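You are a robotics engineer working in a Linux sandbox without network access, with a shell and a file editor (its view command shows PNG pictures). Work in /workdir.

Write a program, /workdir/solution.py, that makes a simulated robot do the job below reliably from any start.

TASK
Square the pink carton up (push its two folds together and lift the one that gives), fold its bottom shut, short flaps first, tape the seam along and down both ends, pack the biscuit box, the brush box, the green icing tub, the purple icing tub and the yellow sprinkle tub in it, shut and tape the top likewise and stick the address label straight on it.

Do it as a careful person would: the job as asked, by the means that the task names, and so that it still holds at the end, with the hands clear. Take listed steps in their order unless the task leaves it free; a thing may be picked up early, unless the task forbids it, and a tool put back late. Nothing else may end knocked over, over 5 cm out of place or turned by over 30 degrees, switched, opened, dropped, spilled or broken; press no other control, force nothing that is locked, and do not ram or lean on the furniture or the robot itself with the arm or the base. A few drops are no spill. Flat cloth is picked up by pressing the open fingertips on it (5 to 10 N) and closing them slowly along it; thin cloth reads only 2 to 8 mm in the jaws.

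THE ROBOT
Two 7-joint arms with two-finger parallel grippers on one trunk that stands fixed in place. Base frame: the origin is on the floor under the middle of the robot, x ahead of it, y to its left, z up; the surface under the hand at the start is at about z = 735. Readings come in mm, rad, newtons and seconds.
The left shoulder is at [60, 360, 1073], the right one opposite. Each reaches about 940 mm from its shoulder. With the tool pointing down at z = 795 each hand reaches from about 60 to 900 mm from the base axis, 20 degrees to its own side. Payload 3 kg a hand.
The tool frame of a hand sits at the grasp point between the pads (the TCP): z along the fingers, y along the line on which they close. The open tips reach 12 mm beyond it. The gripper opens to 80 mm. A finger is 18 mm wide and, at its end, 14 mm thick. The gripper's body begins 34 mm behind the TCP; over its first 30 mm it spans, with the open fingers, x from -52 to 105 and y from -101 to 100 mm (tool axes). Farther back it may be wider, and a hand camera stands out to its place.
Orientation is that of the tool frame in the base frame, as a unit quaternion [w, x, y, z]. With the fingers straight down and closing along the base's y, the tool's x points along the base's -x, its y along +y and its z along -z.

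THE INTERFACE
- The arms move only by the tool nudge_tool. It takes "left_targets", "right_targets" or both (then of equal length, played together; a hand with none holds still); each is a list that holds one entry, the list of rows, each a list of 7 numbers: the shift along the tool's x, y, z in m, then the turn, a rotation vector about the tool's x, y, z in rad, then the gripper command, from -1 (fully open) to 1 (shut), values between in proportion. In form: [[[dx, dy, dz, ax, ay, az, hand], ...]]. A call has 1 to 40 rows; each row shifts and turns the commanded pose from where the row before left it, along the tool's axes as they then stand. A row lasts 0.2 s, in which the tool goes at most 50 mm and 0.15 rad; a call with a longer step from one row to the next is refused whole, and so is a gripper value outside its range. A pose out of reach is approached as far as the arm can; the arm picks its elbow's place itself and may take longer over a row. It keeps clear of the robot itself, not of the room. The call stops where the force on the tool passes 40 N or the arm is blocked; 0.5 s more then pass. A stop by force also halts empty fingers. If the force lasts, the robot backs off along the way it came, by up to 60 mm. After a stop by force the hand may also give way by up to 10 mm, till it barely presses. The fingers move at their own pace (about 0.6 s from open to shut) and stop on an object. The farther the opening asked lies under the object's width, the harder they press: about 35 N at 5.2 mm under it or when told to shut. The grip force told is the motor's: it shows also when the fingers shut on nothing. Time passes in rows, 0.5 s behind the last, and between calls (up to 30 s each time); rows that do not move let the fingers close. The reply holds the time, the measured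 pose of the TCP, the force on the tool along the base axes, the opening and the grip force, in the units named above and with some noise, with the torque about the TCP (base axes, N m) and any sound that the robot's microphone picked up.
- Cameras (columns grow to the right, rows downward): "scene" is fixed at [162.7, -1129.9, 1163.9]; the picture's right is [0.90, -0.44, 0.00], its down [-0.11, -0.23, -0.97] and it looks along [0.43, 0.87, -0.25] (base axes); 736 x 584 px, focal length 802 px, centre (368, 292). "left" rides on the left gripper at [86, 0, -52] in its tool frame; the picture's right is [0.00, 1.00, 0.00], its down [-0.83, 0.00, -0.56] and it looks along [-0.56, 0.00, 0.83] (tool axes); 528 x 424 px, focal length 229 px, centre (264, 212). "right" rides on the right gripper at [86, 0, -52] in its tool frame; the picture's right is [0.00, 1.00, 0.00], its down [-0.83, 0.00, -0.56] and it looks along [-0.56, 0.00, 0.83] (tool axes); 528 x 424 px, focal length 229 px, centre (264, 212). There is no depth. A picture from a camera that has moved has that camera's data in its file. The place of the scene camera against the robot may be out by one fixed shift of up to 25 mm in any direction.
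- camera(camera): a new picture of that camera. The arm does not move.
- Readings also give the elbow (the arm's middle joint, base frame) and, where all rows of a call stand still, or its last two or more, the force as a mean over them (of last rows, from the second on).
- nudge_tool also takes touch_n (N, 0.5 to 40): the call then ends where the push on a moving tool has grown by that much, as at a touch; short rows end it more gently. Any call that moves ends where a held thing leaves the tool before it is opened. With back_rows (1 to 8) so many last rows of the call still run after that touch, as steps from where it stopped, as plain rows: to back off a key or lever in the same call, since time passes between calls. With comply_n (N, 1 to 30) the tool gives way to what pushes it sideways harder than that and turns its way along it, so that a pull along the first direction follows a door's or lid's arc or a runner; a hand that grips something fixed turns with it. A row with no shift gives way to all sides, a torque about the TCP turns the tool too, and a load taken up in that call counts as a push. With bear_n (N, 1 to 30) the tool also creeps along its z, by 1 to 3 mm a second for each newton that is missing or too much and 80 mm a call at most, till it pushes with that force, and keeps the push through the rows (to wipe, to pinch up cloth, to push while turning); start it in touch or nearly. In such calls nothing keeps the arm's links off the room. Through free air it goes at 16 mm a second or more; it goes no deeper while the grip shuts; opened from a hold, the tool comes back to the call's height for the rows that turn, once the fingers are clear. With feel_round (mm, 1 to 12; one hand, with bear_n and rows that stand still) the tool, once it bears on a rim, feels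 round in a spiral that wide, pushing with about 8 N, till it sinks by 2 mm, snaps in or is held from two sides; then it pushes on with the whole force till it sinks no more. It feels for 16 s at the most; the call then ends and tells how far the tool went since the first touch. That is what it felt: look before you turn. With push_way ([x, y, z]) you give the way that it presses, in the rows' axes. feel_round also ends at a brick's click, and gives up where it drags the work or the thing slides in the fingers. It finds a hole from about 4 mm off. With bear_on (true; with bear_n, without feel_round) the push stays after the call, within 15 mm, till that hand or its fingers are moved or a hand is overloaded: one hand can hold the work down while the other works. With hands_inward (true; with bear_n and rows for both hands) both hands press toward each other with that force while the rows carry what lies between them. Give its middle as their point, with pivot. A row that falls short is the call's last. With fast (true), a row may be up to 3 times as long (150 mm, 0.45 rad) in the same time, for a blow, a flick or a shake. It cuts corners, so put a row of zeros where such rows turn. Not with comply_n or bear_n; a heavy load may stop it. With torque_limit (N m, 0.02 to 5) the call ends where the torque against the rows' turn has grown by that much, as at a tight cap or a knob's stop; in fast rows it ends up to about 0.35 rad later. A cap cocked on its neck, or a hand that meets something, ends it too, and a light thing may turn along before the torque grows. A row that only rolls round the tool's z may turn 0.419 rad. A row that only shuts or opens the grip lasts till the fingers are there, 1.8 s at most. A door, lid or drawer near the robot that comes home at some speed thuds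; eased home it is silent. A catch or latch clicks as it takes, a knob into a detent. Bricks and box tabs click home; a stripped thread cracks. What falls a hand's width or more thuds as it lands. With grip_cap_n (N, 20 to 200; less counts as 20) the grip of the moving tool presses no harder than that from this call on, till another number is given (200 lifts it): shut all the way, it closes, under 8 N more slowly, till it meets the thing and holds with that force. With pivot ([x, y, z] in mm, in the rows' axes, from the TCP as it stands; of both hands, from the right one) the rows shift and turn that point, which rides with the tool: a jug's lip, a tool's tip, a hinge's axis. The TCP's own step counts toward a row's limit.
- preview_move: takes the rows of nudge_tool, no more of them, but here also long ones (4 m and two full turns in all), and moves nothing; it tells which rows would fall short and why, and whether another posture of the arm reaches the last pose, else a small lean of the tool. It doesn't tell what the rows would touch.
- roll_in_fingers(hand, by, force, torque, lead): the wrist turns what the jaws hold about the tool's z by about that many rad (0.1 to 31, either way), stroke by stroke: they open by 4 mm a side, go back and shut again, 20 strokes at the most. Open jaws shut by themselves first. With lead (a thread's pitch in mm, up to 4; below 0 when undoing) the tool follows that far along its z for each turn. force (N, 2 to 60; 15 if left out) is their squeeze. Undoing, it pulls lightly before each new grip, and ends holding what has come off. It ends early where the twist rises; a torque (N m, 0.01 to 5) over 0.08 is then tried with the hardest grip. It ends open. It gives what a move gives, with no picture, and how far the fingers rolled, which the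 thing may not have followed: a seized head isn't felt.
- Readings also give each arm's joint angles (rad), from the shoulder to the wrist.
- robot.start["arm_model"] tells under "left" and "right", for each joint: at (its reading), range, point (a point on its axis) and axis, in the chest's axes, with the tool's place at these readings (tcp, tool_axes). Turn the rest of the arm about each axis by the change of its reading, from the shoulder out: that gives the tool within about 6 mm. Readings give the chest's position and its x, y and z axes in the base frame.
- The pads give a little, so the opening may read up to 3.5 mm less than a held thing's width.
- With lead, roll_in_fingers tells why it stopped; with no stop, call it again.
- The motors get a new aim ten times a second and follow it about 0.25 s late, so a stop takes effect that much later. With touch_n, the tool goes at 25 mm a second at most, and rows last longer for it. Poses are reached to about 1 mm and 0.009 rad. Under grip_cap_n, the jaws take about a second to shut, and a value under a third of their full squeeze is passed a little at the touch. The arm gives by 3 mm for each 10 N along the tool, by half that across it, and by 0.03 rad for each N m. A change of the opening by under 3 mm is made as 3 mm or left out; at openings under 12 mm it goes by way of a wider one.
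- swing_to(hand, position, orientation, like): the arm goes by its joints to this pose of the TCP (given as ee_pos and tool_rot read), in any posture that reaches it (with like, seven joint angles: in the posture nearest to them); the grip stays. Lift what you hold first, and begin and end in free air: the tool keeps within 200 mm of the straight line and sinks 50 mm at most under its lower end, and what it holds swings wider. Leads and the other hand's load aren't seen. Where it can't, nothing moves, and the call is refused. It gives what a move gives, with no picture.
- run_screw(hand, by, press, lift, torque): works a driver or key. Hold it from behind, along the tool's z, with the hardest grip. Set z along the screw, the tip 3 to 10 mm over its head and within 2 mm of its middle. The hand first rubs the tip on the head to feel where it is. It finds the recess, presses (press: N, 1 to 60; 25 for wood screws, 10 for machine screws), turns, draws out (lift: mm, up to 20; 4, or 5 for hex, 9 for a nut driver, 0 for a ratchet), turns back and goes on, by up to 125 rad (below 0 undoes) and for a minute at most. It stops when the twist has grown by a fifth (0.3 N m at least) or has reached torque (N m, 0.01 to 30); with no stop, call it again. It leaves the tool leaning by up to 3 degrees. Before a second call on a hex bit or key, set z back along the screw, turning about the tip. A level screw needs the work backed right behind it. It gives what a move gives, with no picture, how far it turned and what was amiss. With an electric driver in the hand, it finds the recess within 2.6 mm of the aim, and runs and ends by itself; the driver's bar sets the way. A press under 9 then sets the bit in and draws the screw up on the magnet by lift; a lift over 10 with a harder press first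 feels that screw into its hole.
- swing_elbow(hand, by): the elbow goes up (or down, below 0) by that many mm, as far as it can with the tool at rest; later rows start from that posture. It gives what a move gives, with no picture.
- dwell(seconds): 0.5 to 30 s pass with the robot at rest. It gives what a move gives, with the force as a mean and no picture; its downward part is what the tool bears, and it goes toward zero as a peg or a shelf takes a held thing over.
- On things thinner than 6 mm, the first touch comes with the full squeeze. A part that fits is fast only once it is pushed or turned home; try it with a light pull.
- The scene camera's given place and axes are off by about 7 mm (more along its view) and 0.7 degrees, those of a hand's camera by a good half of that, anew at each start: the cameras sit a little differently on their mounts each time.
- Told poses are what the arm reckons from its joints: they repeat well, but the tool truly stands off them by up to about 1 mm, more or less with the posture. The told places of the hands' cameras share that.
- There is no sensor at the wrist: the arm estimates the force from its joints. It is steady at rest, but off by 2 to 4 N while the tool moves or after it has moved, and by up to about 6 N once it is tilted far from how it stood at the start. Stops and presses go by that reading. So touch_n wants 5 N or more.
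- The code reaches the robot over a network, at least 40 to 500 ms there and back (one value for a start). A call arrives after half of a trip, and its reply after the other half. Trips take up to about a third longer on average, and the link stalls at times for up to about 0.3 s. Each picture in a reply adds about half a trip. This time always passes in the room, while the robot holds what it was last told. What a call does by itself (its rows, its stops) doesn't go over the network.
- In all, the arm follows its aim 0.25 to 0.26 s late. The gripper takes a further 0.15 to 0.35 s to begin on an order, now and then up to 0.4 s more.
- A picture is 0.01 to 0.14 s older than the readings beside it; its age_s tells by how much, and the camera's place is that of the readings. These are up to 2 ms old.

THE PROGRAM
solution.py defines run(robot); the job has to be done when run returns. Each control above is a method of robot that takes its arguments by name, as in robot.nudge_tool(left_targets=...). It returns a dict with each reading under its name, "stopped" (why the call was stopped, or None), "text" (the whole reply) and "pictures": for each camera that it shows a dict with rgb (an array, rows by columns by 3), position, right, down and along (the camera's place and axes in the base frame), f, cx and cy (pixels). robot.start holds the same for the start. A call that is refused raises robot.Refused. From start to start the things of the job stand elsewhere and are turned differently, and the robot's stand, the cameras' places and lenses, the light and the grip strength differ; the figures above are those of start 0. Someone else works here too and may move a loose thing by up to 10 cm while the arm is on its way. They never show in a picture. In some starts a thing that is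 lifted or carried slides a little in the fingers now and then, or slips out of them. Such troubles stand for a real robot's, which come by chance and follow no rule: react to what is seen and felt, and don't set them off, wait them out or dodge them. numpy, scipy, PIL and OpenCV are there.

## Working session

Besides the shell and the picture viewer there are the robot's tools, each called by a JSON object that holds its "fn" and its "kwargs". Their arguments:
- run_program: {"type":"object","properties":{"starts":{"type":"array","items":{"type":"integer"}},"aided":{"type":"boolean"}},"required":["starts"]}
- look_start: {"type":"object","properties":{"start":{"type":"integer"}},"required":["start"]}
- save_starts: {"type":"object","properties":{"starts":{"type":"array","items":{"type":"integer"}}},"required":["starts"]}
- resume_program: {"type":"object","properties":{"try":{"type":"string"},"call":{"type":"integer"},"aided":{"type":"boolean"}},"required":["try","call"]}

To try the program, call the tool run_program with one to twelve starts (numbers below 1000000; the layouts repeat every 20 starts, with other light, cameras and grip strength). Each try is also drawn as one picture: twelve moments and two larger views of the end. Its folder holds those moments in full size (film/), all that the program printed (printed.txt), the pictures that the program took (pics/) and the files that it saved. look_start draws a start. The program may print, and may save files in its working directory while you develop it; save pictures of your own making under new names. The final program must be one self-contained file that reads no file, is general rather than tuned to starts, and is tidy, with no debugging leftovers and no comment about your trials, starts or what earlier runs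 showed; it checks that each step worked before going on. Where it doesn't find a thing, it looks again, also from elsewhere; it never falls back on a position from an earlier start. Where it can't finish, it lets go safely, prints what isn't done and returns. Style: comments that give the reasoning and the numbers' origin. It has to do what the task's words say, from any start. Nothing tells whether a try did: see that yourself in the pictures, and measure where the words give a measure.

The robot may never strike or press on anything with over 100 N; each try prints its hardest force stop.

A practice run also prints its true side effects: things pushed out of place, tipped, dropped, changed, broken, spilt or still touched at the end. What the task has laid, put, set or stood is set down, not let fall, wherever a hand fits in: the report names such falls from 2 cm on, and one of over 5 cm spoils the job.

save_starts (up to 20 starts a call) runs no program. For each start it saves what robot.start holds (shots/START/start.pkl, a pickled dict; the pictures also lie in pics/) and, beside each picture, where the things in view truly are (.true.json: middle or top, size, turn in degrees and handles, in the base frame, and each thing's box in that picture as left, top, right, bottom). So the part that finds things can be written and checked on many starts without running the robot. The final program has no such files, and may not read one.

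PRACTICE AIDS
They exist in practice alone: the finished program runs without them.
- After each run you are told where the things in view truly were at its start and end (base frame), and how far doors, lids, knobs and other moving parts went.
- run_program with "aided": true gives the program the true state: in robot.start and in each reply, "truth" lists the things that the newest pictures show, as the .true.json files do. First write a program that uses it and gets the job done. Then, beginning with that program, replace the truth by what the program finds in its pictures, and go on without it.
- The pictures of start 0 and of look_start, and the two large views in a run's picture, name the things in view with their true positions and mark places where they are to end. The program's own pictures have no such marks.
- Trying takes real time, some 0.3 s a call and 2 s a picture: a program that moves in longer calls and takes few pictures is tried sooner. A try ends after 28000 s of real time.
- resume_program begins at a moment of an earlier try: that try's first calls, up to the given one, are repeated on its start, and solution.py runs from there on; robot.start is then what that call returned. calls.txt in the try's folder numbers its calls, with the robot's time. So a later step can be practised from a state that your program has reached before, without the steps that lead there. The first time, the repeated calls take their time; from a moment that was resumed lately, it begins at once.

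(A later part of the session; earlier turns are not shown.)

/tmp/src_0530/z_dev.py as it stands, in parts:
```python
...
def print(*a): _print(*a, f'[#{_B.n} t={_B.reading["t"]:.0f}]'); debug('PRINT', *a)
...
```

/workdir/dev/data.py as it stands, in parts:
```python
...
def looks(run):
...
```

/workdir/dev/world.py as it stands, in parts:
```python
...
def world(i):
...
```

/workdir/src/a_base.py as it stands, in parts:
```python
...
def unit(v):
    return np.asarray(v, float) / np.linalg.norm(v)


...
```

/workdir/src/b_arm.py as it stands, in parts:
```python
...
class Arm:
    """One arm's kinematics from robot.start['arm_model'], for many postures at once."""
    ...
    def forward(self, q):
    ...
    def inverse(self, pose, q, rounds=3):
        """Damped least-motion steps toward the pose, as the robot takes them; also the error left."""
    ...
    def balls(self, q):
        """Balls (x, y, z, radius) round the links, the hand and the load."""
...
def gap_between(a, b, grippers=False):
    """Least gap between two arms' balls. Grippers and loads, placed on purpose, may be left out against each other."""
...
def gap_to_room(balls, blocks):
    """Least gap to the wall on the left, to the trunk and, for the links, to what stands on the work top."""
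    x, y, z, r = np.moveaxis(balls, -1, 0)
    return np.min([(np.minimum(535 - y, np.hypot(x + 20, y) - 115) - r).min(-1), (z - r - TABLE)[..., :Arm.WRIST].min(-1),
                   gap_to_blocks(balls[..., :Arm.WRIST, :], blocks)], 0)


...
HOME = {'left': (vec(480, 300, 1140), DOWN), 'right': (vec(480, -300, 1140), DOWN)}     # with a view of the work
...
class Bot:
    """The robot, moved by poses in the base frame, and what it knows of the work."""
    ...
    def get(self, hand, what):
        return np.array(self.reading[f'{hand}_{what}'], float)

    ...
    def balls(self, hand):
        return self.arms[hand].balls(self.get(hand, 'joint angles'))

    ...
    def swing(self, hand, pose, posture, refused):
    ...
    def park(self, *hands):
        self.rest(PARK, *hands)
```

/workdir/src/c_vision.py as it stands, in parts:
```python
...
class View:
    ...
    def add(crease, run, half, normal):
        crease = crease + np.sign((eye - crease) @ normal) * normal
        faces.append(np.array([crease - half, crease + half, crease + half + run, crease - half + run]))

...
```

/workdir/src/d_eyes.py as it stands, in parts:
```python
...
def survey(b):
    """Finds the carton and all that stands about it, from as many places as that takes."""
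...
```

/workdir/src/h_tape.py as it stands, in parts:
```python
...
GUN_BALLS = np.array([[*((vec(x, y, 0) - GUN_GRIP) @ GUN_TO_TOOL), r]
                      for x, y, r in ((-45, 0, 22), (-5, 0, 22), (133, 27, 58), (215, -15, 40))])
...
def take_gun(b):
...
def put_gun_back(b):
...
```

```bash
cd /workdir && head -c 1500 runs/078_start133/calls.txt; grep -n "swing" runs/078_start133/calls.txt | tail -5 | cut -c1-400; cat > /tmp/a3.py <<'E'
exec(open('/tmp/hf.py').read().split('ims=[]')[0])
np.set_printoptions(precision=2)
b=world(13); arm=b.arms['right']; print(arm.limits.T)
home=arm.inverse(HOME['right'],arm.zero[None],20)[0][0]; print(home)
def dev(a,c):
    tr=np.linspace(a,c,21); p,R,_,_=arm.forward(tr); d=unit(p[-1]-p[0]); t=np.clip((p-p[0])@d,0,np.linalg.norm(p[-1]-p[0]))
    off=np.linalg.norm(p-p[0]-t[:,None]*d,axis=1); arm.load=GUN_BALLS; B=arm.balls(tr)
    own=gap_between(B[:,:4],B[:,Arm.GRIPPER:],True).min(); own2=gap_between(B[:,4:6],B[:,Arm.GRIPPER:],True).min()
    return f'off {off.max():.0f} sink {min(p[0,2],p[-1,2])-p[:,2].min():.0f} own {own:.0f} {own2:.0f} room {gap_to_room(B,[]).min():.0f}'
for run in sorted(glob.glob('/workdir/runs/07[78]_*')):
    seen=set()
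    for l in open(run+'/looks.jsonl'):
        L=json.loads(l)
        if L['kind']=='hold_flaps' and L['step'] not in seen:
            seen.add(L['step']); q=np.array(L['reading']['right_joint angles']); print(run[-3:],L['step'][11:],q,dev(q,home))
E
python3 /tmp/a3.py
```

```text
1 2.0 s swing_to
2 4.5 s swing_to
3 4.9 s camera
4 5.7 s camera
5 6.5 s camera
6 9.3 s swing_to
7 12.9 s swing_to
8 13.5 s camera
9 14.3 s camera
10 18.3 s swing_to
11 22.0 s swing_to
12 22.6 s camera
13 23.4 s camera
14 28.9 s nudge_tool
15 30.2 s nudge_tool
16 35.2 s swing_to
17 37.2 s swing_to
18 37.8 s camera
19 38.6 s camera
20 39.5 s camera
21 41.8 s nudge_tool
22 42.4 s camera
23 43.2 s camera
24 44.0 s camera
25 47.6 s nudge_tool
26 56.6 s nudge_tool
27 59.2 s nudge_tool
28 62.5 s nudge_tool
29 67.9 s nudge_tool
30 73.0 s dwell
31 77.3 s nudge_tool
32 79.9 s nudge_tool
33 80.4 s camera
34 81.1 s camera
35 81.9 s camera
36 87.7 s nudge_tool
37 91.0 s swing_to
38 94.4 s swing_to
39 95.0 s camera
40 95.7 s camera
41 96.4 s camera
42 99.6 s nudge_tool
43 102.0 s nudge_tool
44 108.5 s nudge_tool
45 111.1 s nudge_tool
46 113.5 s nudge_tool
47 114.0 s camera
48 114.7 s camera
49 115.4 s camera
50 118.5 s nudge_tool
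51 124.5 s swing_to
52 126.4 s swing_to
53 129.5 s swing_to
54 130.0 s camera
55 130.7 s camera
56 131.5 s camera
57 135.0 s nudge_tool
58 140.0 s nudge_tool
59 143.8 s nudge_tool
60 144.4 s camera
61 145.1 s camera
62 145.9 s camera
63 148.3 s nudge_tool
64 151.5 s swing_to
65 155.8 s swing_to
66 156.4 s camera
67 157.1 s camera
68 157.8 s camera
69 161.2 s nudge_tool
70 165.8 s nudge_tool
71 166.4 s camera
72 167.2 s camera
73 167.9 s camera
74 171.7 s nudge_tool
75 174.9 s nudge_tool
76 183.9 s dwell
77 189.0 s nudge_tool
78 190.9 s nudge_tool
79 194.5 s swing_451:451 1035.9 s swing_to
452:452 1038.9 s swing_to
493:493 1127.3 s swing_to
495:495 1134.1 s swing_to
496:496 1137.2 s swing_to
[[-2.86 -1.73 -2.86  0.1  -2.86 -0.58 -3.65]
 [ 2.86  1.73  2.86  3.04  2.86  3.12  2.08]]
[ 0.17 -0.42 -0.03  2.33 -0.01  1.24  0.15]
118 bottom [ 0.45 -0.97 -0.29  2.81 -1.74  0.3  -1.57] off 86 sink 0 own 225 34 room 188
119 bottom [ 0.12 -0.86  0.13  2.75 -1.59  0.14 -1.4 ] off 86 sink 0 own 225 34 room 157
120 bottom [ 0.19 -0.62 -0.06  2.55 -2.03  0.13 -1.1 ] off 104 sink 0 own 225 34 room 188
121 bottom [ 0.59 -0.89 -0.34  2.75 -1.81  0.38 -1.49] off 80 sink 0 own 225 34 room 188
122 bottom [ 0.63 -0.8  -0.26  2.7  -1.79  0.44 -1.4 ] off 70 sink 0 own 225 34 room 178
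123 bottom [ 0.21 -0.61 -0.07  2.53 -2.06  0.13 -1.09] off 105 sink 0 own 225 34 room 188
124 bottom [ 0.35 -0.69 -0.2   2.61 -1.96  0.19 -1.25] off 100 sink 0 own 225 34 room 188
125 bottom [ 0.12 -0.64  0.02  2.56 -1.98  0.13 -1.11] off 104 sink 0 own 225 34 room 188
126 bottom [ 0.19 -0.89 -0.2   2.76 -1.87  0.05 -1.42] off 110 sink 0 own 224 34 room 188
127 bottom [ 0.27 -0.71 -0.16  2.62 -2.    0.13 -1.21] off 106 sink 0 own 225 34 room 188
128 bottom [ 0.24 -0.65 -0.1   2.57 -1.99  0.15 -1.17] off 103 sink 0 own 225 34 room 188
129 bottom [ 0.3  -0.94 -0.3   2.79 -1.81  0.14 -1.54] off 101 sink 0 own 225 34 room 188
130 bottom [ 0.28 -0.59 -0.15  2.51 -2.09  0.13 -1.09] off 105 sink 0 own 225 34 room 188
130 top [-0.02 -0.59  0.19  2.6  -2.49  0.17 -0.5 ] off 119 sink 0 own 225 38 room 157
131 bottom [ 0.56 -0.47 -0.38  2.41 -2.06  0.27 -1.18] off 92 sink 0 own 225 34 room 188
131 top [ 0.43 -0.38 -0.25  2.47 -2.37  0.34 -0.77] off 102 sink 0 own 225 35 room 188
132 bottom [ 0.26 -0.66 -0.1   2.58 -1.94  0.2  -1.2 ] off 98 sink 0 own 225 34 room 188
133 bottom [ 0.35 -0.63 -0.19  2.56 -2.    0.2  -1.2 ] off 99 sink 0 own 225 34 room 188
133 top [ 0.01 -0.72  0.12  2.69 -2.56  0.13 -0.47] off 122 sink 0 own 225 39 room 164
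134 bottom [-0.07 -0.87  0.06  2.69 -2.05 -0.09 -1.07] off 128 sink 0 own 223 34 room 168
134 top [-0.09 -0.88  0.26  2.78 -2.36  0.04 -0.56] off 115 sink 0 own 225 37 room 130
135 bottom [ 0.24 -0.66 -0.21  2.56 -2.12  0.09 -1.13] off 96 sink 0 own 225 34 room 188
137 bottom [ 0.09 -0.43  0.03  2.37 -2.14  0.12 -0.95] off 101 sink 0 own 225 34 room 178
137 top [ 0.48 -0.39 -0.3   2.48 -2.35  0.35 -0.8 ] off 102 sink 0 own 225 34 room 188
138 bottom [ 0.05 -0.89 -0.06  2.76 -1.83 -0.   -1.36] off 113 sink 0 own 224 34 room 188
138 top [-0.   -0.76  0.14  2.71 -2.65  0.09 -0.38] off 126 sink 0 own 225 41 room 160
139 bottom [ 0.36 -0.76 -0.18  2.67 -1.86  0.25 -1.33] off 93 sink 0 own 225 34 room 188
139 top [-0.09 -0.9   0.25  2.79 -2.31  0.05 -0.61] off 112 sink 0 own 225 36 room 131
141 bottom [ 0.27 -0.84 -0.07  2.74 -1.72  0.23 -1.4 ] off 87 sink 0 own 225 34 room 186
141 top [-0.11 -0.86  0.3   2.76 -2.32  0.05 -0.57] off 114 sink 0 own 225 37 room 120
146 bottom [ 0.48 -0.95 -0.24  2.81 -1.7   0.36 -1.54] off 76 sink 0 own 225 34 room 183
```

```bash
cd /workdir && for r in runs/07[78]_*; do echo -n "${r: -3}: "; grep -E "refused|ready<(put_gun_back|lay|take_gun)|hold_flaps L|=====" $r/log.txt | sed -E 's/.*refused.*/x/; s/.*ready<put_gun_back R\[ *([0-9-]+) +([0-9-]+) +([0-9]+).*/P\3/; s/.*ready<lay R\[ *([0-9-]+) +([0-9-]+) +([0-9]+).*/L\3/; s/.*ready<take_gun.*/g/; s/.*hold_flaps.*/|/; s/=====.*/=/' | tr '\n' ' ' | sed -E 's/(= )+/= /g' | cut -c1-230; echo; done
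```

```text
118: = g g x L1140 x L1140 x L1140 x L1140 x L1140 x L1140 L1225 | | P1014 = 

119: = g g x L1140 x L1140 x L1140 x L1140 x L1140 L1225 | | P1014 = 

120: = g g x L1140 x L1140 x L1140 x L1140 x L1140 x L1140 L1226 | | P1014 = 

121: = g g x L1140 x L1140 x L1140 x L1140 x L1140 x L1140 x L1140 L1225 | | P1013 = 

122: = g g x L1140 x L1140 x L1140 x L1140 x L1140 x L1140 x L1140 L1225 | | P1013 = 

123: = g g x L1140 x L1140 x L1140 L1225 | | P1015 = 

124: = g g x L1140 x L1140 x L1140 x L1140 x L1140 L1225 | P1014 g x L1140 x L1140 x L1140 x L1140 x L1140 x L1140 x L1140 x L1140 L1225 | P1014 g x L1140 x L1140 x L1140 x L1140 x L1140 L1225 | P1014 g x L1140 x L1140 x L1140 x L1140 

125: = g g x L1140 x L1140 x L1140 x L1140 x L1140 L1225 | | P1013 = 

126: = g g x L1140 x L1140 x L1140 L1225 | | P1014 = 

127: = g g x L1140 x L1140 x L1140 x L1140 L1225 | | P1014 = 

128: = g g x L1141 x L1140 x L1140 x L1140 x L1140 x L1140 L1226 | | P1013 = 

129: = g g x L1140 x L1140 x L1140 x L1140 L1225 | | P1014 = 

130: = g g L1226 | | P1014 = g g L1153 | | P1014 = #526 1054s ready<lay_label R[ 580 -420 1200] F[0 1 1] w36.0 #527 1057s ready<lay_label R[ 541 -173  997] F[ 0 -1  1] w36.0 

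131: = g g L1225 | | P1013 = g g L1153 | | P1013 = #577 1103s ready<lay_label R[ 580 -420 1200] F[0 0 0] w36.0 #578 1106s ready<lay_label R[ 609 -158  997] F[ 0  0 -1] w36.0 

132: = g g x L1140 x L1250 x L1140 x x x x x L1225 L1226 | | P1014 = 

133: = g g x L1140 x L1250 x L1140 x L1226 | | P1014 = g g x L1140 x L1249 x L1140 x L1153 L1152 | | x x P1263 x x P1373 x x x x x x x x x x x x x x x x x x x x x x x x x x x x x x x x x x x 

134: = g g g x L1140 x L1250 x L1140 L1225 L1225 | | P1014 = x x x x = g g g x L1139 x L1250 x L1140 x x L1152 L1153 | | x x P1262 x P1372 x x x x x x x x x x x x x x x x x x x x x x x x x x x x x x x x x x x x x x x x 

135: = g g L1225 | | P1014 = x x x x 

136: = 

137: = x = g g L1225 | | P1014 g L1225 | | P1014 = g g L1153 | | P1013 = #697 1347s ready<lay_label R[ 580 -420 1200] F[-1  0 -2] w36.0 #698 1350s ready<lay_label R[ 607 -171  997] F[-1 -2 -1] w36.0 

138: = g g x L1140 x L1250 x L1140 x x x L1225 L1225 | | P1014 = x x x x = x x x = g g g g x L1140 x L1249 x L1140 x x L1152 L1152 | | P1013 = #550 1077s ready<lay_label R[ 580 -420 1200] F[ 0 -2  0] w36.0 #551 1080s ready<lay_label R[

139: = g g x L1140 x L1250 x L1140 x x x L1225 | | P1014 = g g x L1140 x L1250 x L1140 x x x L1153 L1153 | | P1014 = #540 1044s ready<lay_label R[ 580 -420 1200] F[-1  1 -2] w35.8 #541 1048s ready<lay_label R[ 470 -151  997] F[0 0 0] w

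141: = g g x L1140 x L1251 x L1141 x x x L1225 | | P1014 = g g x L1140 x L1250 x L1140 x x x L1153 L1153 | | P1013 = #569 1087s ready<lay_label R[ 580 -420 1200] F[ 1  2 -3] w35.9 #570 1091s ready<lay_label R[ 477 -163  998] F[ 1  1 -3

146: = g g x L1140 x L1249 x x L1140 L1225 x L1140 x L1250 x x L1140 x x x x L1225 | | P1014 = x x x x = 
```

```bash
cd /workdir && cat dev/b.sh; ls dev; tail -20 dev/$(ls -t dev | grep '^e[0-9]' | head -1)
```

```text
#!/bin/bash
# b.sh final | b.sh [experiment]
cd /workdir
if [ "$1" = final ]; then cat src/[a-y]_*.py > solution.py; else cat src/[a-z]_*.py ${1:+dev/$1.py} > solution.py; fi
python3 -m py_compile solution.py
b.sh
col.py
data.py
dip.py
dip2.py
e1.py
e10.py
e11.py
e12.py
e13.py
e14.py
e15.py
e16.py
e17.py
e18.py
e2.py
e20.py
e21.py
e22.py
e23.py
e24.py
e25.py
e26.py
e27.py
e28.py
e29.py
e3.py
e30.py
e31.py
e32.py
e33.py
e34.py
e4.py
e5.py
e6.py
e7.py
e8.py
e9.py
ev.py
ev2.py
fake.py
flap0.py
gun0.py
hs.py
kin.py
kin2.py
last.sh
lay.py
lib0.py
maps.py
model0.py
mont.py
move0.py
off.py
off2.py
old
old_e_stand.py
pic.sh
plan0.py
rect.py
rep.py
scan1.py
stand0.py
t1.py
t2.py
t3.py
t4.py
t5.py
t6.py
tp.py
tr.sh
truths.py
undef.py
v1.py
v10.py
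v2.py
v3.py
v4.py
v5.py
v6.py
v7.py
v8.py
v9.py
vis.py
w1.py
w10.py
w11.py
w12.py
w2.py
w3.py
w4.py
w5.py
w6.py
w7.py
w8.py
w9.py
world.py
                    if not ch or max(ch)[0] < 0.2: continue
                    _, hand, turn = max(ch); b.park(other(hand)); b.ready({hand: pick_way(name, b.places[name], turn)}, width + 18)
                    way = close_in(b, hand, name, lambda place: pick_way(name, place, turn))
                    if deep and name != 'brush box': way[2] = shifted(way[2], -(BERTHS[name].bite - 21) * Z)
                    b.move(hand, way[1]); b.move(hand, way[2], step=8)
                    b.take(hand, name, width, np.zeros((0, 4))); t0 = b.reading['t']; r0 = rel(b, hand, name)
                    b.move(hand, way[0], step=25); b.move(hand, (vec(500, 0, 1000), way[0][1]), step=30); b.move(hand, way[0], step=30); b.move(hand, way[1])
                    r1 = rel(b, hand, name); b.move(hand, way[2], step=8, touch_n=8); b.let_go(hand, width + 18); note(b, name, b.places[name]); b.move(hand, way[0])
                d = b.pose(hand)[1] @ (r1[0] - r0[0])
                if np.abs(d).max() > 1.2 or abs(r1[1] - r0[1]) > 2: print(name, 'deep' * deep, 'slid', d, r1[1])
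                else: debug('OK', name, deep)
            except Trouble as e:
                z = b.pose(hand)[0]; dt = t0 and round(b.reading['t'] - t0, 1); withdraw(b)
                if hand in b.held:
                    if b.get(hand, 'grip_width') > 10: print(name, 'trouble', e); give_up(b); continue
                    b.let_go(hand, 80)
                b.gun_place = None; b.home(); look(b); t = b.truth.get(tname(name))
                print(name, 'deep' * deep, str(e)[:45], 'after', dt, 'at', z.round(), '->', t and (t['centre'], t['yaw'], t['tilt']))
                if t and t['tilt'] < 20 and t['centre'][2] < 770 and abs(t['yaw']) < 60 + 999 * (name != 'tape gun'): note(b, name, vec(*t.get('handles', [t['centre']])[0][:2], t['yaw']))
                else: out.add(name)
```

```bash
cd /workdir && cat src/d_eyes.py src/c_things.py
```

```text
# ---------------------------------------------------------------- finding things

# How far the cameras may sit off their told places (mm, degrees), as the maker gives it.
MOUNT_DOUBT = {'scene': vec(12, 12, 12, 0.7, 0.7, 0.7), **dict.fromkeys(HANDS, vec(3, 3, 3, 0.35, 0.35, 0.35))}
FINGER_BALLS = ((6, 5, 11), (8, -5, 12), (13, -15, 13), (20, -25, 14), (26, -33, 14))      # outward, z, radius


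def look(b, *cameras, loads=True):
    """New views; the arms are blanked out in them, and with `loads` what the hands hold."""
    views = []
    for camera in cameras or CAMERAS:
        picture, balls = b.call('camera', camera=camera)['pictures'][camera], []
        for hand in HANDS:
            (p, R), half = b.pose(hand), b.get(hand, 'grip_width') / 2
            balls += [[*(p + R @ vec(0, side * (half + y), z)), r] for side in (1, -1) for y, z, r in FINGER_BALLS]
            whole = b.balls(hand)
            balls += [*whole[:Arm.FINGERS]] * (hand != camera) + [*whole[Arm.LOAD:]] * loads
        views.append(View(camera, picture, b.mounts[camera], np.array(balls), b.casts.get(camera)))
        b.casts[camera] = views[-1].cast
    return views


def best_fit(views, shape, guesses, doubt, least):
    """The numbers that explain most of the outline, from the guesses in turn; None if under `least` of it is met."""
    best, most = None, 0
    for guess in guesses:
        numbers, share, count = fit(views, shape, guess, doubt, 20)
        if share > least and count > 15 and share ** 2 * count > most:
            best, most = numbers, share ** 2 * count
            if share > 0.75:
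                break
    return best


def find_carton(b, views):
    """Fits the carton, lying or standing, beginning with how it is thought to be. Returns False if it is not seen."""
    if b.box:
        shape, guess = box_shape(b.box.upright), b.box.numbers()
        free = guess[4:] < 85                          # shut flaps do not show in the outline
        doubt, spans = np.r_[30, 30, 10, 1.5, np.where(free, 15, 0.1)], np.r_[75, 75, 15, 0, 60 * free]
    else:
        shape, guess = tube_shape, b.tube and b.tube.numbers()
        doubt, spans = vec(30, 30, 10, 20), vec(75, 75, 15, 45)

    def guesses():
        if guess is not None:
            yield guess
            yield grope(views, shape, guess, spans * (np.arange(len(spans)) < 3))
            yield grope(views, shape, guess, spans)
        if not b.box:
            for x, y, yaw in search(views, 'pink', TABLE + 6, LENGTH + WIDTH, WALL + 2 * FLAP, np.arange(-180, 0, 5), 1):
                yield vec(x - 180 * cosd(yaw), y - 180 * sind(yaw), yaw, 2)

    # Before the cameras' mounts are known, the views disagree by several pixels.
    numbers = best_fit(views, shape, guesses(), doubt, 0.5 if b.lessons else 0.25)
    if numbers is None:
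        return False
    if 0 < b.lessons < 7 and len(views) == 3 and (b.box or numbers[3] > 80):
        # The opened carton has depth, so the first looks at it tell more of the mounts than the flat one did.
        numbers = fit(views, shape, numbers, doubt, 7, {camera: 0.3 * MOUNT_DOUBT[camera] for camera in CAMERAS})[0]
        b.lessons += 1
    if b.box:
        b.box = Box(*numbers[:3], b.box.upright, numbers[3], numbers[4:])
    else:
        b.tube = Tube(*numbers[:3], max(numbers[3], 2))
    b.blocks['carton'] = (b.box or b.tube).blocks()
    return True


def see_carton(b, *cameras):
    """The carton as it is now. Where it is not as it was thought to be, it may still be moving: then look once more."""
    for _ in range(4):
        before = (b.box or b.tube).numbers()
        if not find_carton(b, look(b, *cameras)):
            raise Trouble('the carton is not seen')
        if np.hypot(*((b.box or b.tube).numbers() - before)[:2]) < 10:
            break
    return b.box or b.tube


def sought(name):
    """A loose thing's shape, then the colour, height, length and width of the patch by which it is first found."""
    if name == 'tape gun':
        return gun_shape, 'red', TABLE + 43, 128, 24
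    if name == 'label':
        return label_shape(FEEDER_TOP), 'white', FEEDER_TOP, LABEL_LENGTH, LABEL_WIDTH
    length, width, height, colour = GOODS[name]
    return goods_shape(name), colour, TABLE + height, length, width


def note(b, name, place):
    def block(ahead, aside, *size):
        return *(place[:2] + rot(Z, place[2])[:2, :2] @ vec(ahead, aside)), place[2], *size

    b.places[name] = place
    if name == 'tape gun':                             # handle, roll and head
        b.blocks[name] = [block(10, 0, 70, 14, TABLE + 45, 5), block(133, 27, 53, 53, TABLE + 58, 53),
                          block(215, -15, 33, 30, TABLE + 58, 10)]
    elif name == 'label':                              # with its feeder
        b.blocks[name] = [block(14, 0, 71, 60, FEEDER_TOP, 0)]
    else:
        length, width, height, _ = GOODS[name]
        b.blocks[name] = [block(0, 0, length / 2, width / 2, TABLE + height, width / 2 * (length == width))]


def find(b, name, views):
    """Fits a loose thing, where it was or else wherever its colour shows. The label points away from the robot."""
    shape, colour, height, length, width = sought(name)

    def scaled(numbers, eye):
        # From near by, a few millimetres of doubt in the camera's height make some percent of the size.
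        return {colour: [solid + (solid - vec(*numbers[:2], 0)) * vec(1, 1, 0) * numbers[3] / 100 for solid in solids]
                for colour, solids in shape(numbers[:3], eye).items()}

    def guesses(views):
        if name in b.places:
            yield np.r_[b.places[name], 0]
        for place in search(views, colour, height, length, width, np.arange(-90, 90, 8) if length > width else [0]):
            yield np.r_[place, 0]
            if name == 'tape gun':                     # once dropped, it may point any way
                yield np.r_[place + vec(0, 0, 180), 0]

    # Pale patches abound, so they have to fit better. What other things hide from most views has to fit well in one.
    attempts = [(views, 0.62 if colour in ('cream', 'white') else 0.45)] + [([view], 0.8) for view in views[:0:-1]]
    for some, least in attempts:
        if (numbers := best_fit(some, scaled, guesses(some), vec(30, 30, 20, 1.5), least)) is not None:
            note(b, name, numbers[:3])
            return True
    return False


def close_in(b, hand, name, way_for):
    """Comes down by all but the last pose of the thing's way, looking from each. Returns the way as it is then."""
    for stage in range(len(way_for(b.places[name])) - 1):
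        for _ in range(3):
            before = b.places[name]
            b.move(hand, way_for(before)[stage], step=30)
            if not find(b, name, look(b, hand)):
                raise Trouble(f'the {name} is not seen')
            off = np.hypot(*(b.places[name] - before)[:2])
            if off > 20:
                raise Trouble(f'the {name} has been moved')
            if off < 6:
                break
    return way_for(b.places[name])


def see_held(b, hand, *cameras):
    """How far the held thing has slid between the pads, as `slid` takes it."""
    name, place, grip = b.held[hand]
    views, (p, R) = look(b, *cameras, loads=False), b.pose(hand)

    def shape(slide, eye):
        q, Q = slid(grip, slide)
        return {colour: [(solid - q) @ Q @ R.T + p for solid in solids]
                for colour, solids in sought(name)[0](place, eye).items()}

    slide = best_fit(views, shape, [np.zeros(3), vec(0, 0, 8), vec(0, 0, -8)], vec(5, 3, 5), 0.2)
    return np.zeros(3) if slide is None else slide


def viewpoints(b):
    """Both hands' poses for looking the work over; the first two are turned so that errors of the mounts show."""
    x, y = b.blocks['carton'][0][:2] if 'carton' in b.blocks else (HOME['left'][0][0], 0)
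    lift = 0 if b.lessons == 0 else 70
    for ahead, aside, z, turn in ((-20, 190, 1040, 70), (90, 190, 1010, -35), (130, 250, 1100, 0), (-60, 380, 1100, 30)):
        yield {hand: [(vec(np.clip(x + ahead, 430, 730), np.clip(y + side * aside, -430, 400), z + lift),
                       rot(Z, -side * turn) @ DOWN)] for hand, side in zip(HANDS, (1, -1))}


def learn_mounts(b, views):
    """Finds how the cameras really sit, from the one flat carton that all the views have to agree on."""
    numbers, share, _ = fit(views, tube_shape, b.tube.numbers() * vec(1, 1, 1, 0) + vec(0, 0, 0, 2), vec(30, 30, 10, 0.01),
                            20, MOUNT_DOUBT)
    if share < 0.72:
        b.mounts = {camera: np.zeros(6) for camera in CAMERAS}
        raise Trouble('the pictures of the carton do not agree')
    b.tube, b.lessons = Tube(*numbers), 1
    b.edge = (b.tube.fold + 180 * b.tube.u)[0] - 150       # the work top reaches at least as near as the flat carton


def survey(b):
    """Finds the carton and all that stands about it, from as many places as that takes."""
    b.home()
    views = look(b)
    missing = ['carton', *(name for name in (*GOODS, 'tape gun', 'label') if name not in b.packed)]
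    if find_carton(b, views):
        missing.remove('carton')
    for k, ways in enumerate([*viewpoints(b), None]):
        if b.lessons or k >= 2:
            if 'carton' in missing and find_carton(b, views):
                missing.remove('carton')
            if not b.lessons and 'carton' not in missing:
                learn_mounts(b, views)
            missing = [name for name in missing if name == 'carton' or not find(b, name, views)]
        if not missing or not ways:
            break
        b.ready(ways)
        views += look(b, *HANDS)
    # A thing that is only hidden now is looked at anyway before it is taken.
    if unseen := [name for name in missing if name not in b.places]:
        raise Trouble('not found: ' + ', '.join(unseen))

# ---------------------------------------------------------------- the things' shapes

TABLE = 735                      # height of the work top
LENGTH, WIDTH, WALL = 210, 150, 101      # the carton between its creases
FLAP, CARD = 75, 3
END = LENGTH / 2 + CARD          # from the carton's middle to the outside of an end wall
SIDES = ('left', 'right', 'far', 'near')   # the standing carton's flaps, as the robot sees them
# Length, width, height and colour of the goods, in the order of packing.
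GOODS = {'green icing tub': (48, 48, 36, 'green'), 'purple icing tub': (48, 48, 36, 'purple'),
         'yellow sprinkle tub': (48, 48, 36, 'yellow'), 'biscuit box': (105, 52, 34, 'cream'),
         'brush box': (140, 34, 20, 'blue')}
LABEL_LENGTH, LABEL_WIDTH, FEEDER_TOP = 114, 76, TABLE + 75
TIP = 12.4                       # a fingertip's reach beyond the TCP; it is 18 wide


class Tube:
    """The carton lying on its front wall, flat or opened to the angle `theta`.

    `fold` is the middle of its left fold, `u` points to the right one and `v` toward the top flaps.
    """

    def __init__(self, x, y, yaw, theta):
        self.fold, self.yaw, self.theta = vec(x, y, TABLE), yaw, theta
        self.u = vec(cosd(yaw), sind(yaw), 0)
        self.v = np.cross(Z, self.u)

    def numbers(self):
        return vec(*self.fold[:2], self.yaw, self.theta)

    def blocks(self):
        reach = LENGTH + WIDTH * cosd(self.theta)
        return [(*(self.fold + reach / 2 * self.u)[:2], self.yaw, max(reach, LENGTH) / 2 + CARD, WALL / 2 + FLAP,
                 TABLE + 2 * CARD + WIDTH * sind(self.theta), 0)]


class Box:
    """The standing carton.

    `rim` is the middle between the upper long creases, `s` points along the seam to the left and `f`
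    across it, away from the robot. `skew` is how far the end walls are turned from square, and `flaps`
    tells how far each upper flap is folded in (0 upright, 90 shut), by the way it lies from the middle.
    """

    def __init__(self, x, y, yaw, upright, skew=0.0, flaps=(0, 0, 0, 0)):
        self.upright, self.skew, self.flaps = upright, skew, dict(zip(SIDES, flaps))
        self.rim = vec(x, y, TABLE + WALL + (CARD if upright else FLAP + 0.5))
        self.yaw = wrap(yaw - 90, 180) + 90
        self.s = vec(cosd(self.yaw), sind(self.yaw), 0)
        self.f = np.cross(self.s, Z)
        self.top = self.rim + CARD * Z

    def numbers(self):
        return vec(*self.rim[:2], self.yaw, self.skew, *self.flaps.values())

    def foot(self, height):
        return vec(*self.rim[:2], TABLE + height)

    def surrounds(self, place):
        off = vec(*place[:2], 0) - self.rim
        return abs(off @ self.s) < LENGTH / 2 and abs(off @ self.f) < WIDTH / 2

    def blocks(self):
        def out(*sides):
            return max(CARD, *(-FLAP * sind(self.flaps[side]) for side in sides))

        top = self.rim[2] + max(CARD, *(FLAP * cosd(self.flaps[side]) + CARD for side in SIDES))
        return [(*self.rim[:2], self.yaw, LENGTH / 2 + out('left', 'right'), WIDTH / 2 + CARD, top, 0),
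                (*self.rim[:2], self.yaw, END, WIDTH / 2 + out('far', 'near'), top, 0)]


def tip_pose(point, R, edge):
    """The pose that puts a fingertip's edge (+1: the one on the camera's side) on a point."""
    return point - R @ vec(9 * edge, 0, TIP), R


def leaning(out, lean):
    """Fingers down, the hand leaning by this much toward `out`, with its camera on that side."""
    return frame(-Z * cosd(lean) - out * sind(lean), out)
```

```bash
cd /workdir && cat > dev/e35.py <<'E'

def run(robot):
    np.set_printoptions(precision=2)
    b = Bot(robot); survey(b); take_gun(b); b.park('left'); b.home('right'); arm = b.arms['right']
    now = lambda: b.get('right', 'joint angles')
    def sw(q):
        p, R, _, _ = arm.forward(q[None]); return b.swing('right', (p[0], R[0]), q, [])
    def to(goal):
        a = now()
        if sw(goal): print('direct', now() - goal); return
        out = []
        for k in np.linspace(0, 1, 9)[1:]:
            out.append(int(sw(a + (goal - a) * k)))
        print('parts', out, now() - goal)
    home = now()
    for q in ([-0.09, -0.88, 0.26, 2.78, -2.36, 0.04, -0.56], [0.01, -0.72, 0.12, 2.69, -2.56, 0.13, -0.47], [0.45, -0.97, -0.29, 2.81, -1.74, 0.3, -1.57],
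              [-0.07, -0.87, 0.06, 2.69, -2.05, -0.09, -1.07], [0.4, -0.8, -0.2, 2.8, -2.5, 0.0, -0.5]):
        q = np.array(q); print('q', q); to(q); to(home)
        for n in (2, 3):
            out = [int(sw(home + (q - home) * k / n)) for k in range(1, n + 1)]
            out += [int(sw(q + (home - q) * k / n)) for k in range(1, n + 1)]
            print(n, out); to(home)
    put_gun_back(b)
E
dev/b.sh e35
```

```text
(no output)
```

{"fn": "run_program", "kwargs": {"starts": [14], "aided": true}}

```text
start 14: the program ran to its end; ended at 248 s after 168 calls; force stops 0; side effects: none; picture: runs/079_start14/film.png
truly, at the start (base frame, mm): pink carton middle [415.0, 15.0, 737.0], turned -90.0 degrees; biscuit box middle [661.0, 51.0, 752.0], turned 150.0 degrees; pink carton inside top [370.0, 15.0, 813.0], turned -90.0 degrees; brush box middle [590.0, -120.0, 745.0], turned -90.0 degrees; green icing tub middle [623.0, -237.0, 753.0], turned -70.0 degrees; purple icing tub middle [318.0, 321.0, 753.0], turned -89.0 degrees; yellow sprinkle tub middle [319.0, 161.0, 753.0], turned 170.0 degrees; address label middle [530.0, 245.0, 810.0], turned -90.0 degrees; carton leaflet middle [769.0, -245.0, 868.0], turned -90.0 degrees; label feeder middle [556.0, 245.0, 772.0], turned -90.0 degrees; pink carton back top flap middle [504.0, -135.0, 746.0], turned to 0.0 degrees (shut 90.0, open 0.0); pink carton right top flap middle [500.0, -165.0, 739.0], turned to -0.0 degrees (shut 90.0, open 0.0); pink carton left top flap middle [500.0, 45.0, 743.0], turned to 0.0 degrees (shut 90.0, open 0.0); pink carton left wall middle [415.0, 45.0, 743.0], turned to 2.0 degrees (shut 90.0, open 0.0); pink carton front top flap middle [504.0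, 15.0, 737.0], turned to 0.0 degrees (shut 90.0, open 0.0); red tape gun middle [454.0, -386.0, 764.0], turned 10.0 degrees
truly, at the end (base frame, mm): pink carton middle [415.0, 15.0, 737.0], turned -90.0 degrees; biscuit box middle [661.0, 51.0, 752.0], turned 150.0 degrees; pink carton inside top [370.0, 15.0, 813.0], turned -90.0 degrees; brush box middle [590.0, -120.0, 745.0], turned -90.0 degrees; green icing tub middle [623.0, -237.0, 753.0], turned -70.0 degrees; purple icing tub middle [318.0, 321.0, 753.0], turned -89.0 degrees; yellow sprinkle tub middle [319.0, 161.0, 753.0], turned 170.0 degrees; address label middle [530.0, 245.0, 810.0], turned -90.0 degrees; red tape gun middle [454.0, -388.0, 764.0], turned 10.0 degrees; pink carton right wall middle [415.0, -165.0, 739.0], turned to 2.0 degrees (shut 90.0, open 0.0); pink carton right top flap middle [500.0, -165.0, 739.0], turned to -0.0 degrees (shut 90.0, open 0.0); pink carton right bottom flap middle [330.0, -165.0, 739.0], turned to -0.0 degrees (shut 90.0, open 0.0); pink carton back wall middle [415.0, -135.0, 746.0], turned to 178.0 degrees (shut 90.0, open 0.0); pink carton back top flap middle [504.0, -135.0, 746.0], turned to 0.0 degrees (shut 90.0, open 0.0); pink carton back bottom flap middle [326.0, -135.0, 746.0], turned to 0.0 degrees (shut 90.0, open 0.0); carton leaflet middle [769.0, -245.0, 868.0], turned -90.0 degrees
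truly, parts that move: pink carton back top flap turns from 90 (shut) to 0 (open) degrees: 0 at the start, 0 to 0 on the way, 0 at the end; pink carton right top flap turns from 90 (shut) to 0 (open) degrees: -0 at the start, -0 to -0 on the way, -0 at the end; pink carton left top flap turns from 90 (shut) to 0 (open) degrees: 0 at the start, 0 to 0 on the way, 0 at the end; pink carton left wall turns from 90 (shut) to 0 (open) degrees: 2 at the start, 2 to 2 on the way, 2 at the end; pink carton front top flap turns from 90 (shut) to 0 (open) degrees: 0 at the start, 0 to 0 on the way, 0 at the end; pink carton back wall turns from 90 (shut) to 0 (open) degrees: 178 at the start, 178 to 178 on the way, 178 at the end; pink carton right wall turns from 90 (shut) to 0 (open) degrees: 2 at the start, 2 to 2 on the way, 2 at the end; pink carton right bottom flap turns from 90 (shut) to 0 (open) degrees: -0 at the start, -0 to -0 on the way, -0 at the end
q [-0.09 -0.88  0.26  2.78 -2.36  0.04 -0.56] [#26 t=41]
parts [1, 1, 1, 1, 1, 1, 1, 1] [-0.    0.    0.   -0.   -0.01 -0.    0.02] [#34 t=50]
parts [1, 1, 1, 1, 1, 1, 1, 1] [ 0.03  0.   -0.03 -0.   -0.01  0.    0.01] [#42 t=60]
2 [1, 0, 1, 1] [#45 t=66]
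direct [-0.02  0.    0.01 -0.    0.01  0.01 -0.01] [#46 t=66]
3 [1, 1, 1, 1, 1, 1] [#52 t=79]
direct [ 0.01 -0.   -0.01  0.   -0.   -0.    0.  ] [#53 t=80]
q [ 0.01 -0.72  0.12  2.69 -2.56  0.13 -0.47] [#53 t=80]
parts [1, 1, 1, 1, 1, 1, 1, 1] [ 0.03  0.   -0.03  0.01  0.04  0.01 -0.05] [#61 t=90]
parts [1, 1, 1, 1, 1, 1, 1, 1] [ 0. -0. -0.  0.  0. -0. -0.] [#69 t=100]
2 [1, 1, 1, 1] [#73 t=112]
direct [0. 0. 0. 0. 0. 0. 0.] [#74 t=113]
3 [1, 1, 1, 1, 1, 1] [#80 t=125]
direct [ 0.01  0.   -0.01  0.   -0.    0.    0.  ] [#81 t=126]
q [ 0.45 -0.97 -0.29  2.81 -1.74  0.3  -1.57] [#81 t=126]
direct [ 0.02 -0.01 -0.01  0.   -0.01  0.02  0.  ] [#82 t=130]
direct [ 0. -0.  0.  0. -0.  0.  0.] [#83 t=135]
2 [1, 1, 1, 1] [#87 t=144]
direct [ 0.01  0.   -0.01 -0.   -0.    0.    0.  ] [#88 t=145]
3 [1, 1, 1, 1, 1, 1] [#94 t=156]
direct [ 0.01  0.   -0.01 -0.    0.    0.    0.  ] [#95 t=157]
q [-0.07 -0.87  0.06  2.69 -2.05 -0.09 -1.07] [#95 t=157]
parts [1, 1, 1, 1, 1, 1, 1, 1] [ 0.01 -0.   -0.01  0.01  0.05  0.   -0.05] [#103 t=166]
parts [1, 1, 1, 1, 1, 1, 1, 1] [ 0.03  0.   -0.03  0.   -0.01  0.    0.01] [#111 t=175]
2 [1, 0, 1, 1] [#114 t=181]
direct [ 0.  0. -0.  0.  0.  0. -0.] [#115 t=182]
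3 [1, 1, 0, 1, 1, 1] [#120 t=190]
direct [ 0.01  0.   -0.01  0.   -0.   -0.    0.  ] [#121 t=191]
q [ 0.4 -0.8 -0.2  2.8 -2.5  0.  -0.5] [#121 t=191]
parts [1, 1, 1, 1, 1, 1, 1, 1] [ 0.02 -0.01 -0.03  0.01  0.05  0.02 -0.07] [#129 t=200]
parts [1, 1, 1, 1, 1, 1, 1, 1] [ 0.  0. -0. -0.  0.  0. -0.] [#137 t=210]
2 [1, 0, 1, 1] [#140 t=216]
direct [ 0.01  0.   -0.01 -0.    0.    0.01  0.  ] [#141 t=217]
3 [1, 1, 1, 1, 1, 1] [#147 t=229]
direct [ 0.01  0.   -0.    0.   -0.    0.   -0.  ] [#148 t=230]
```

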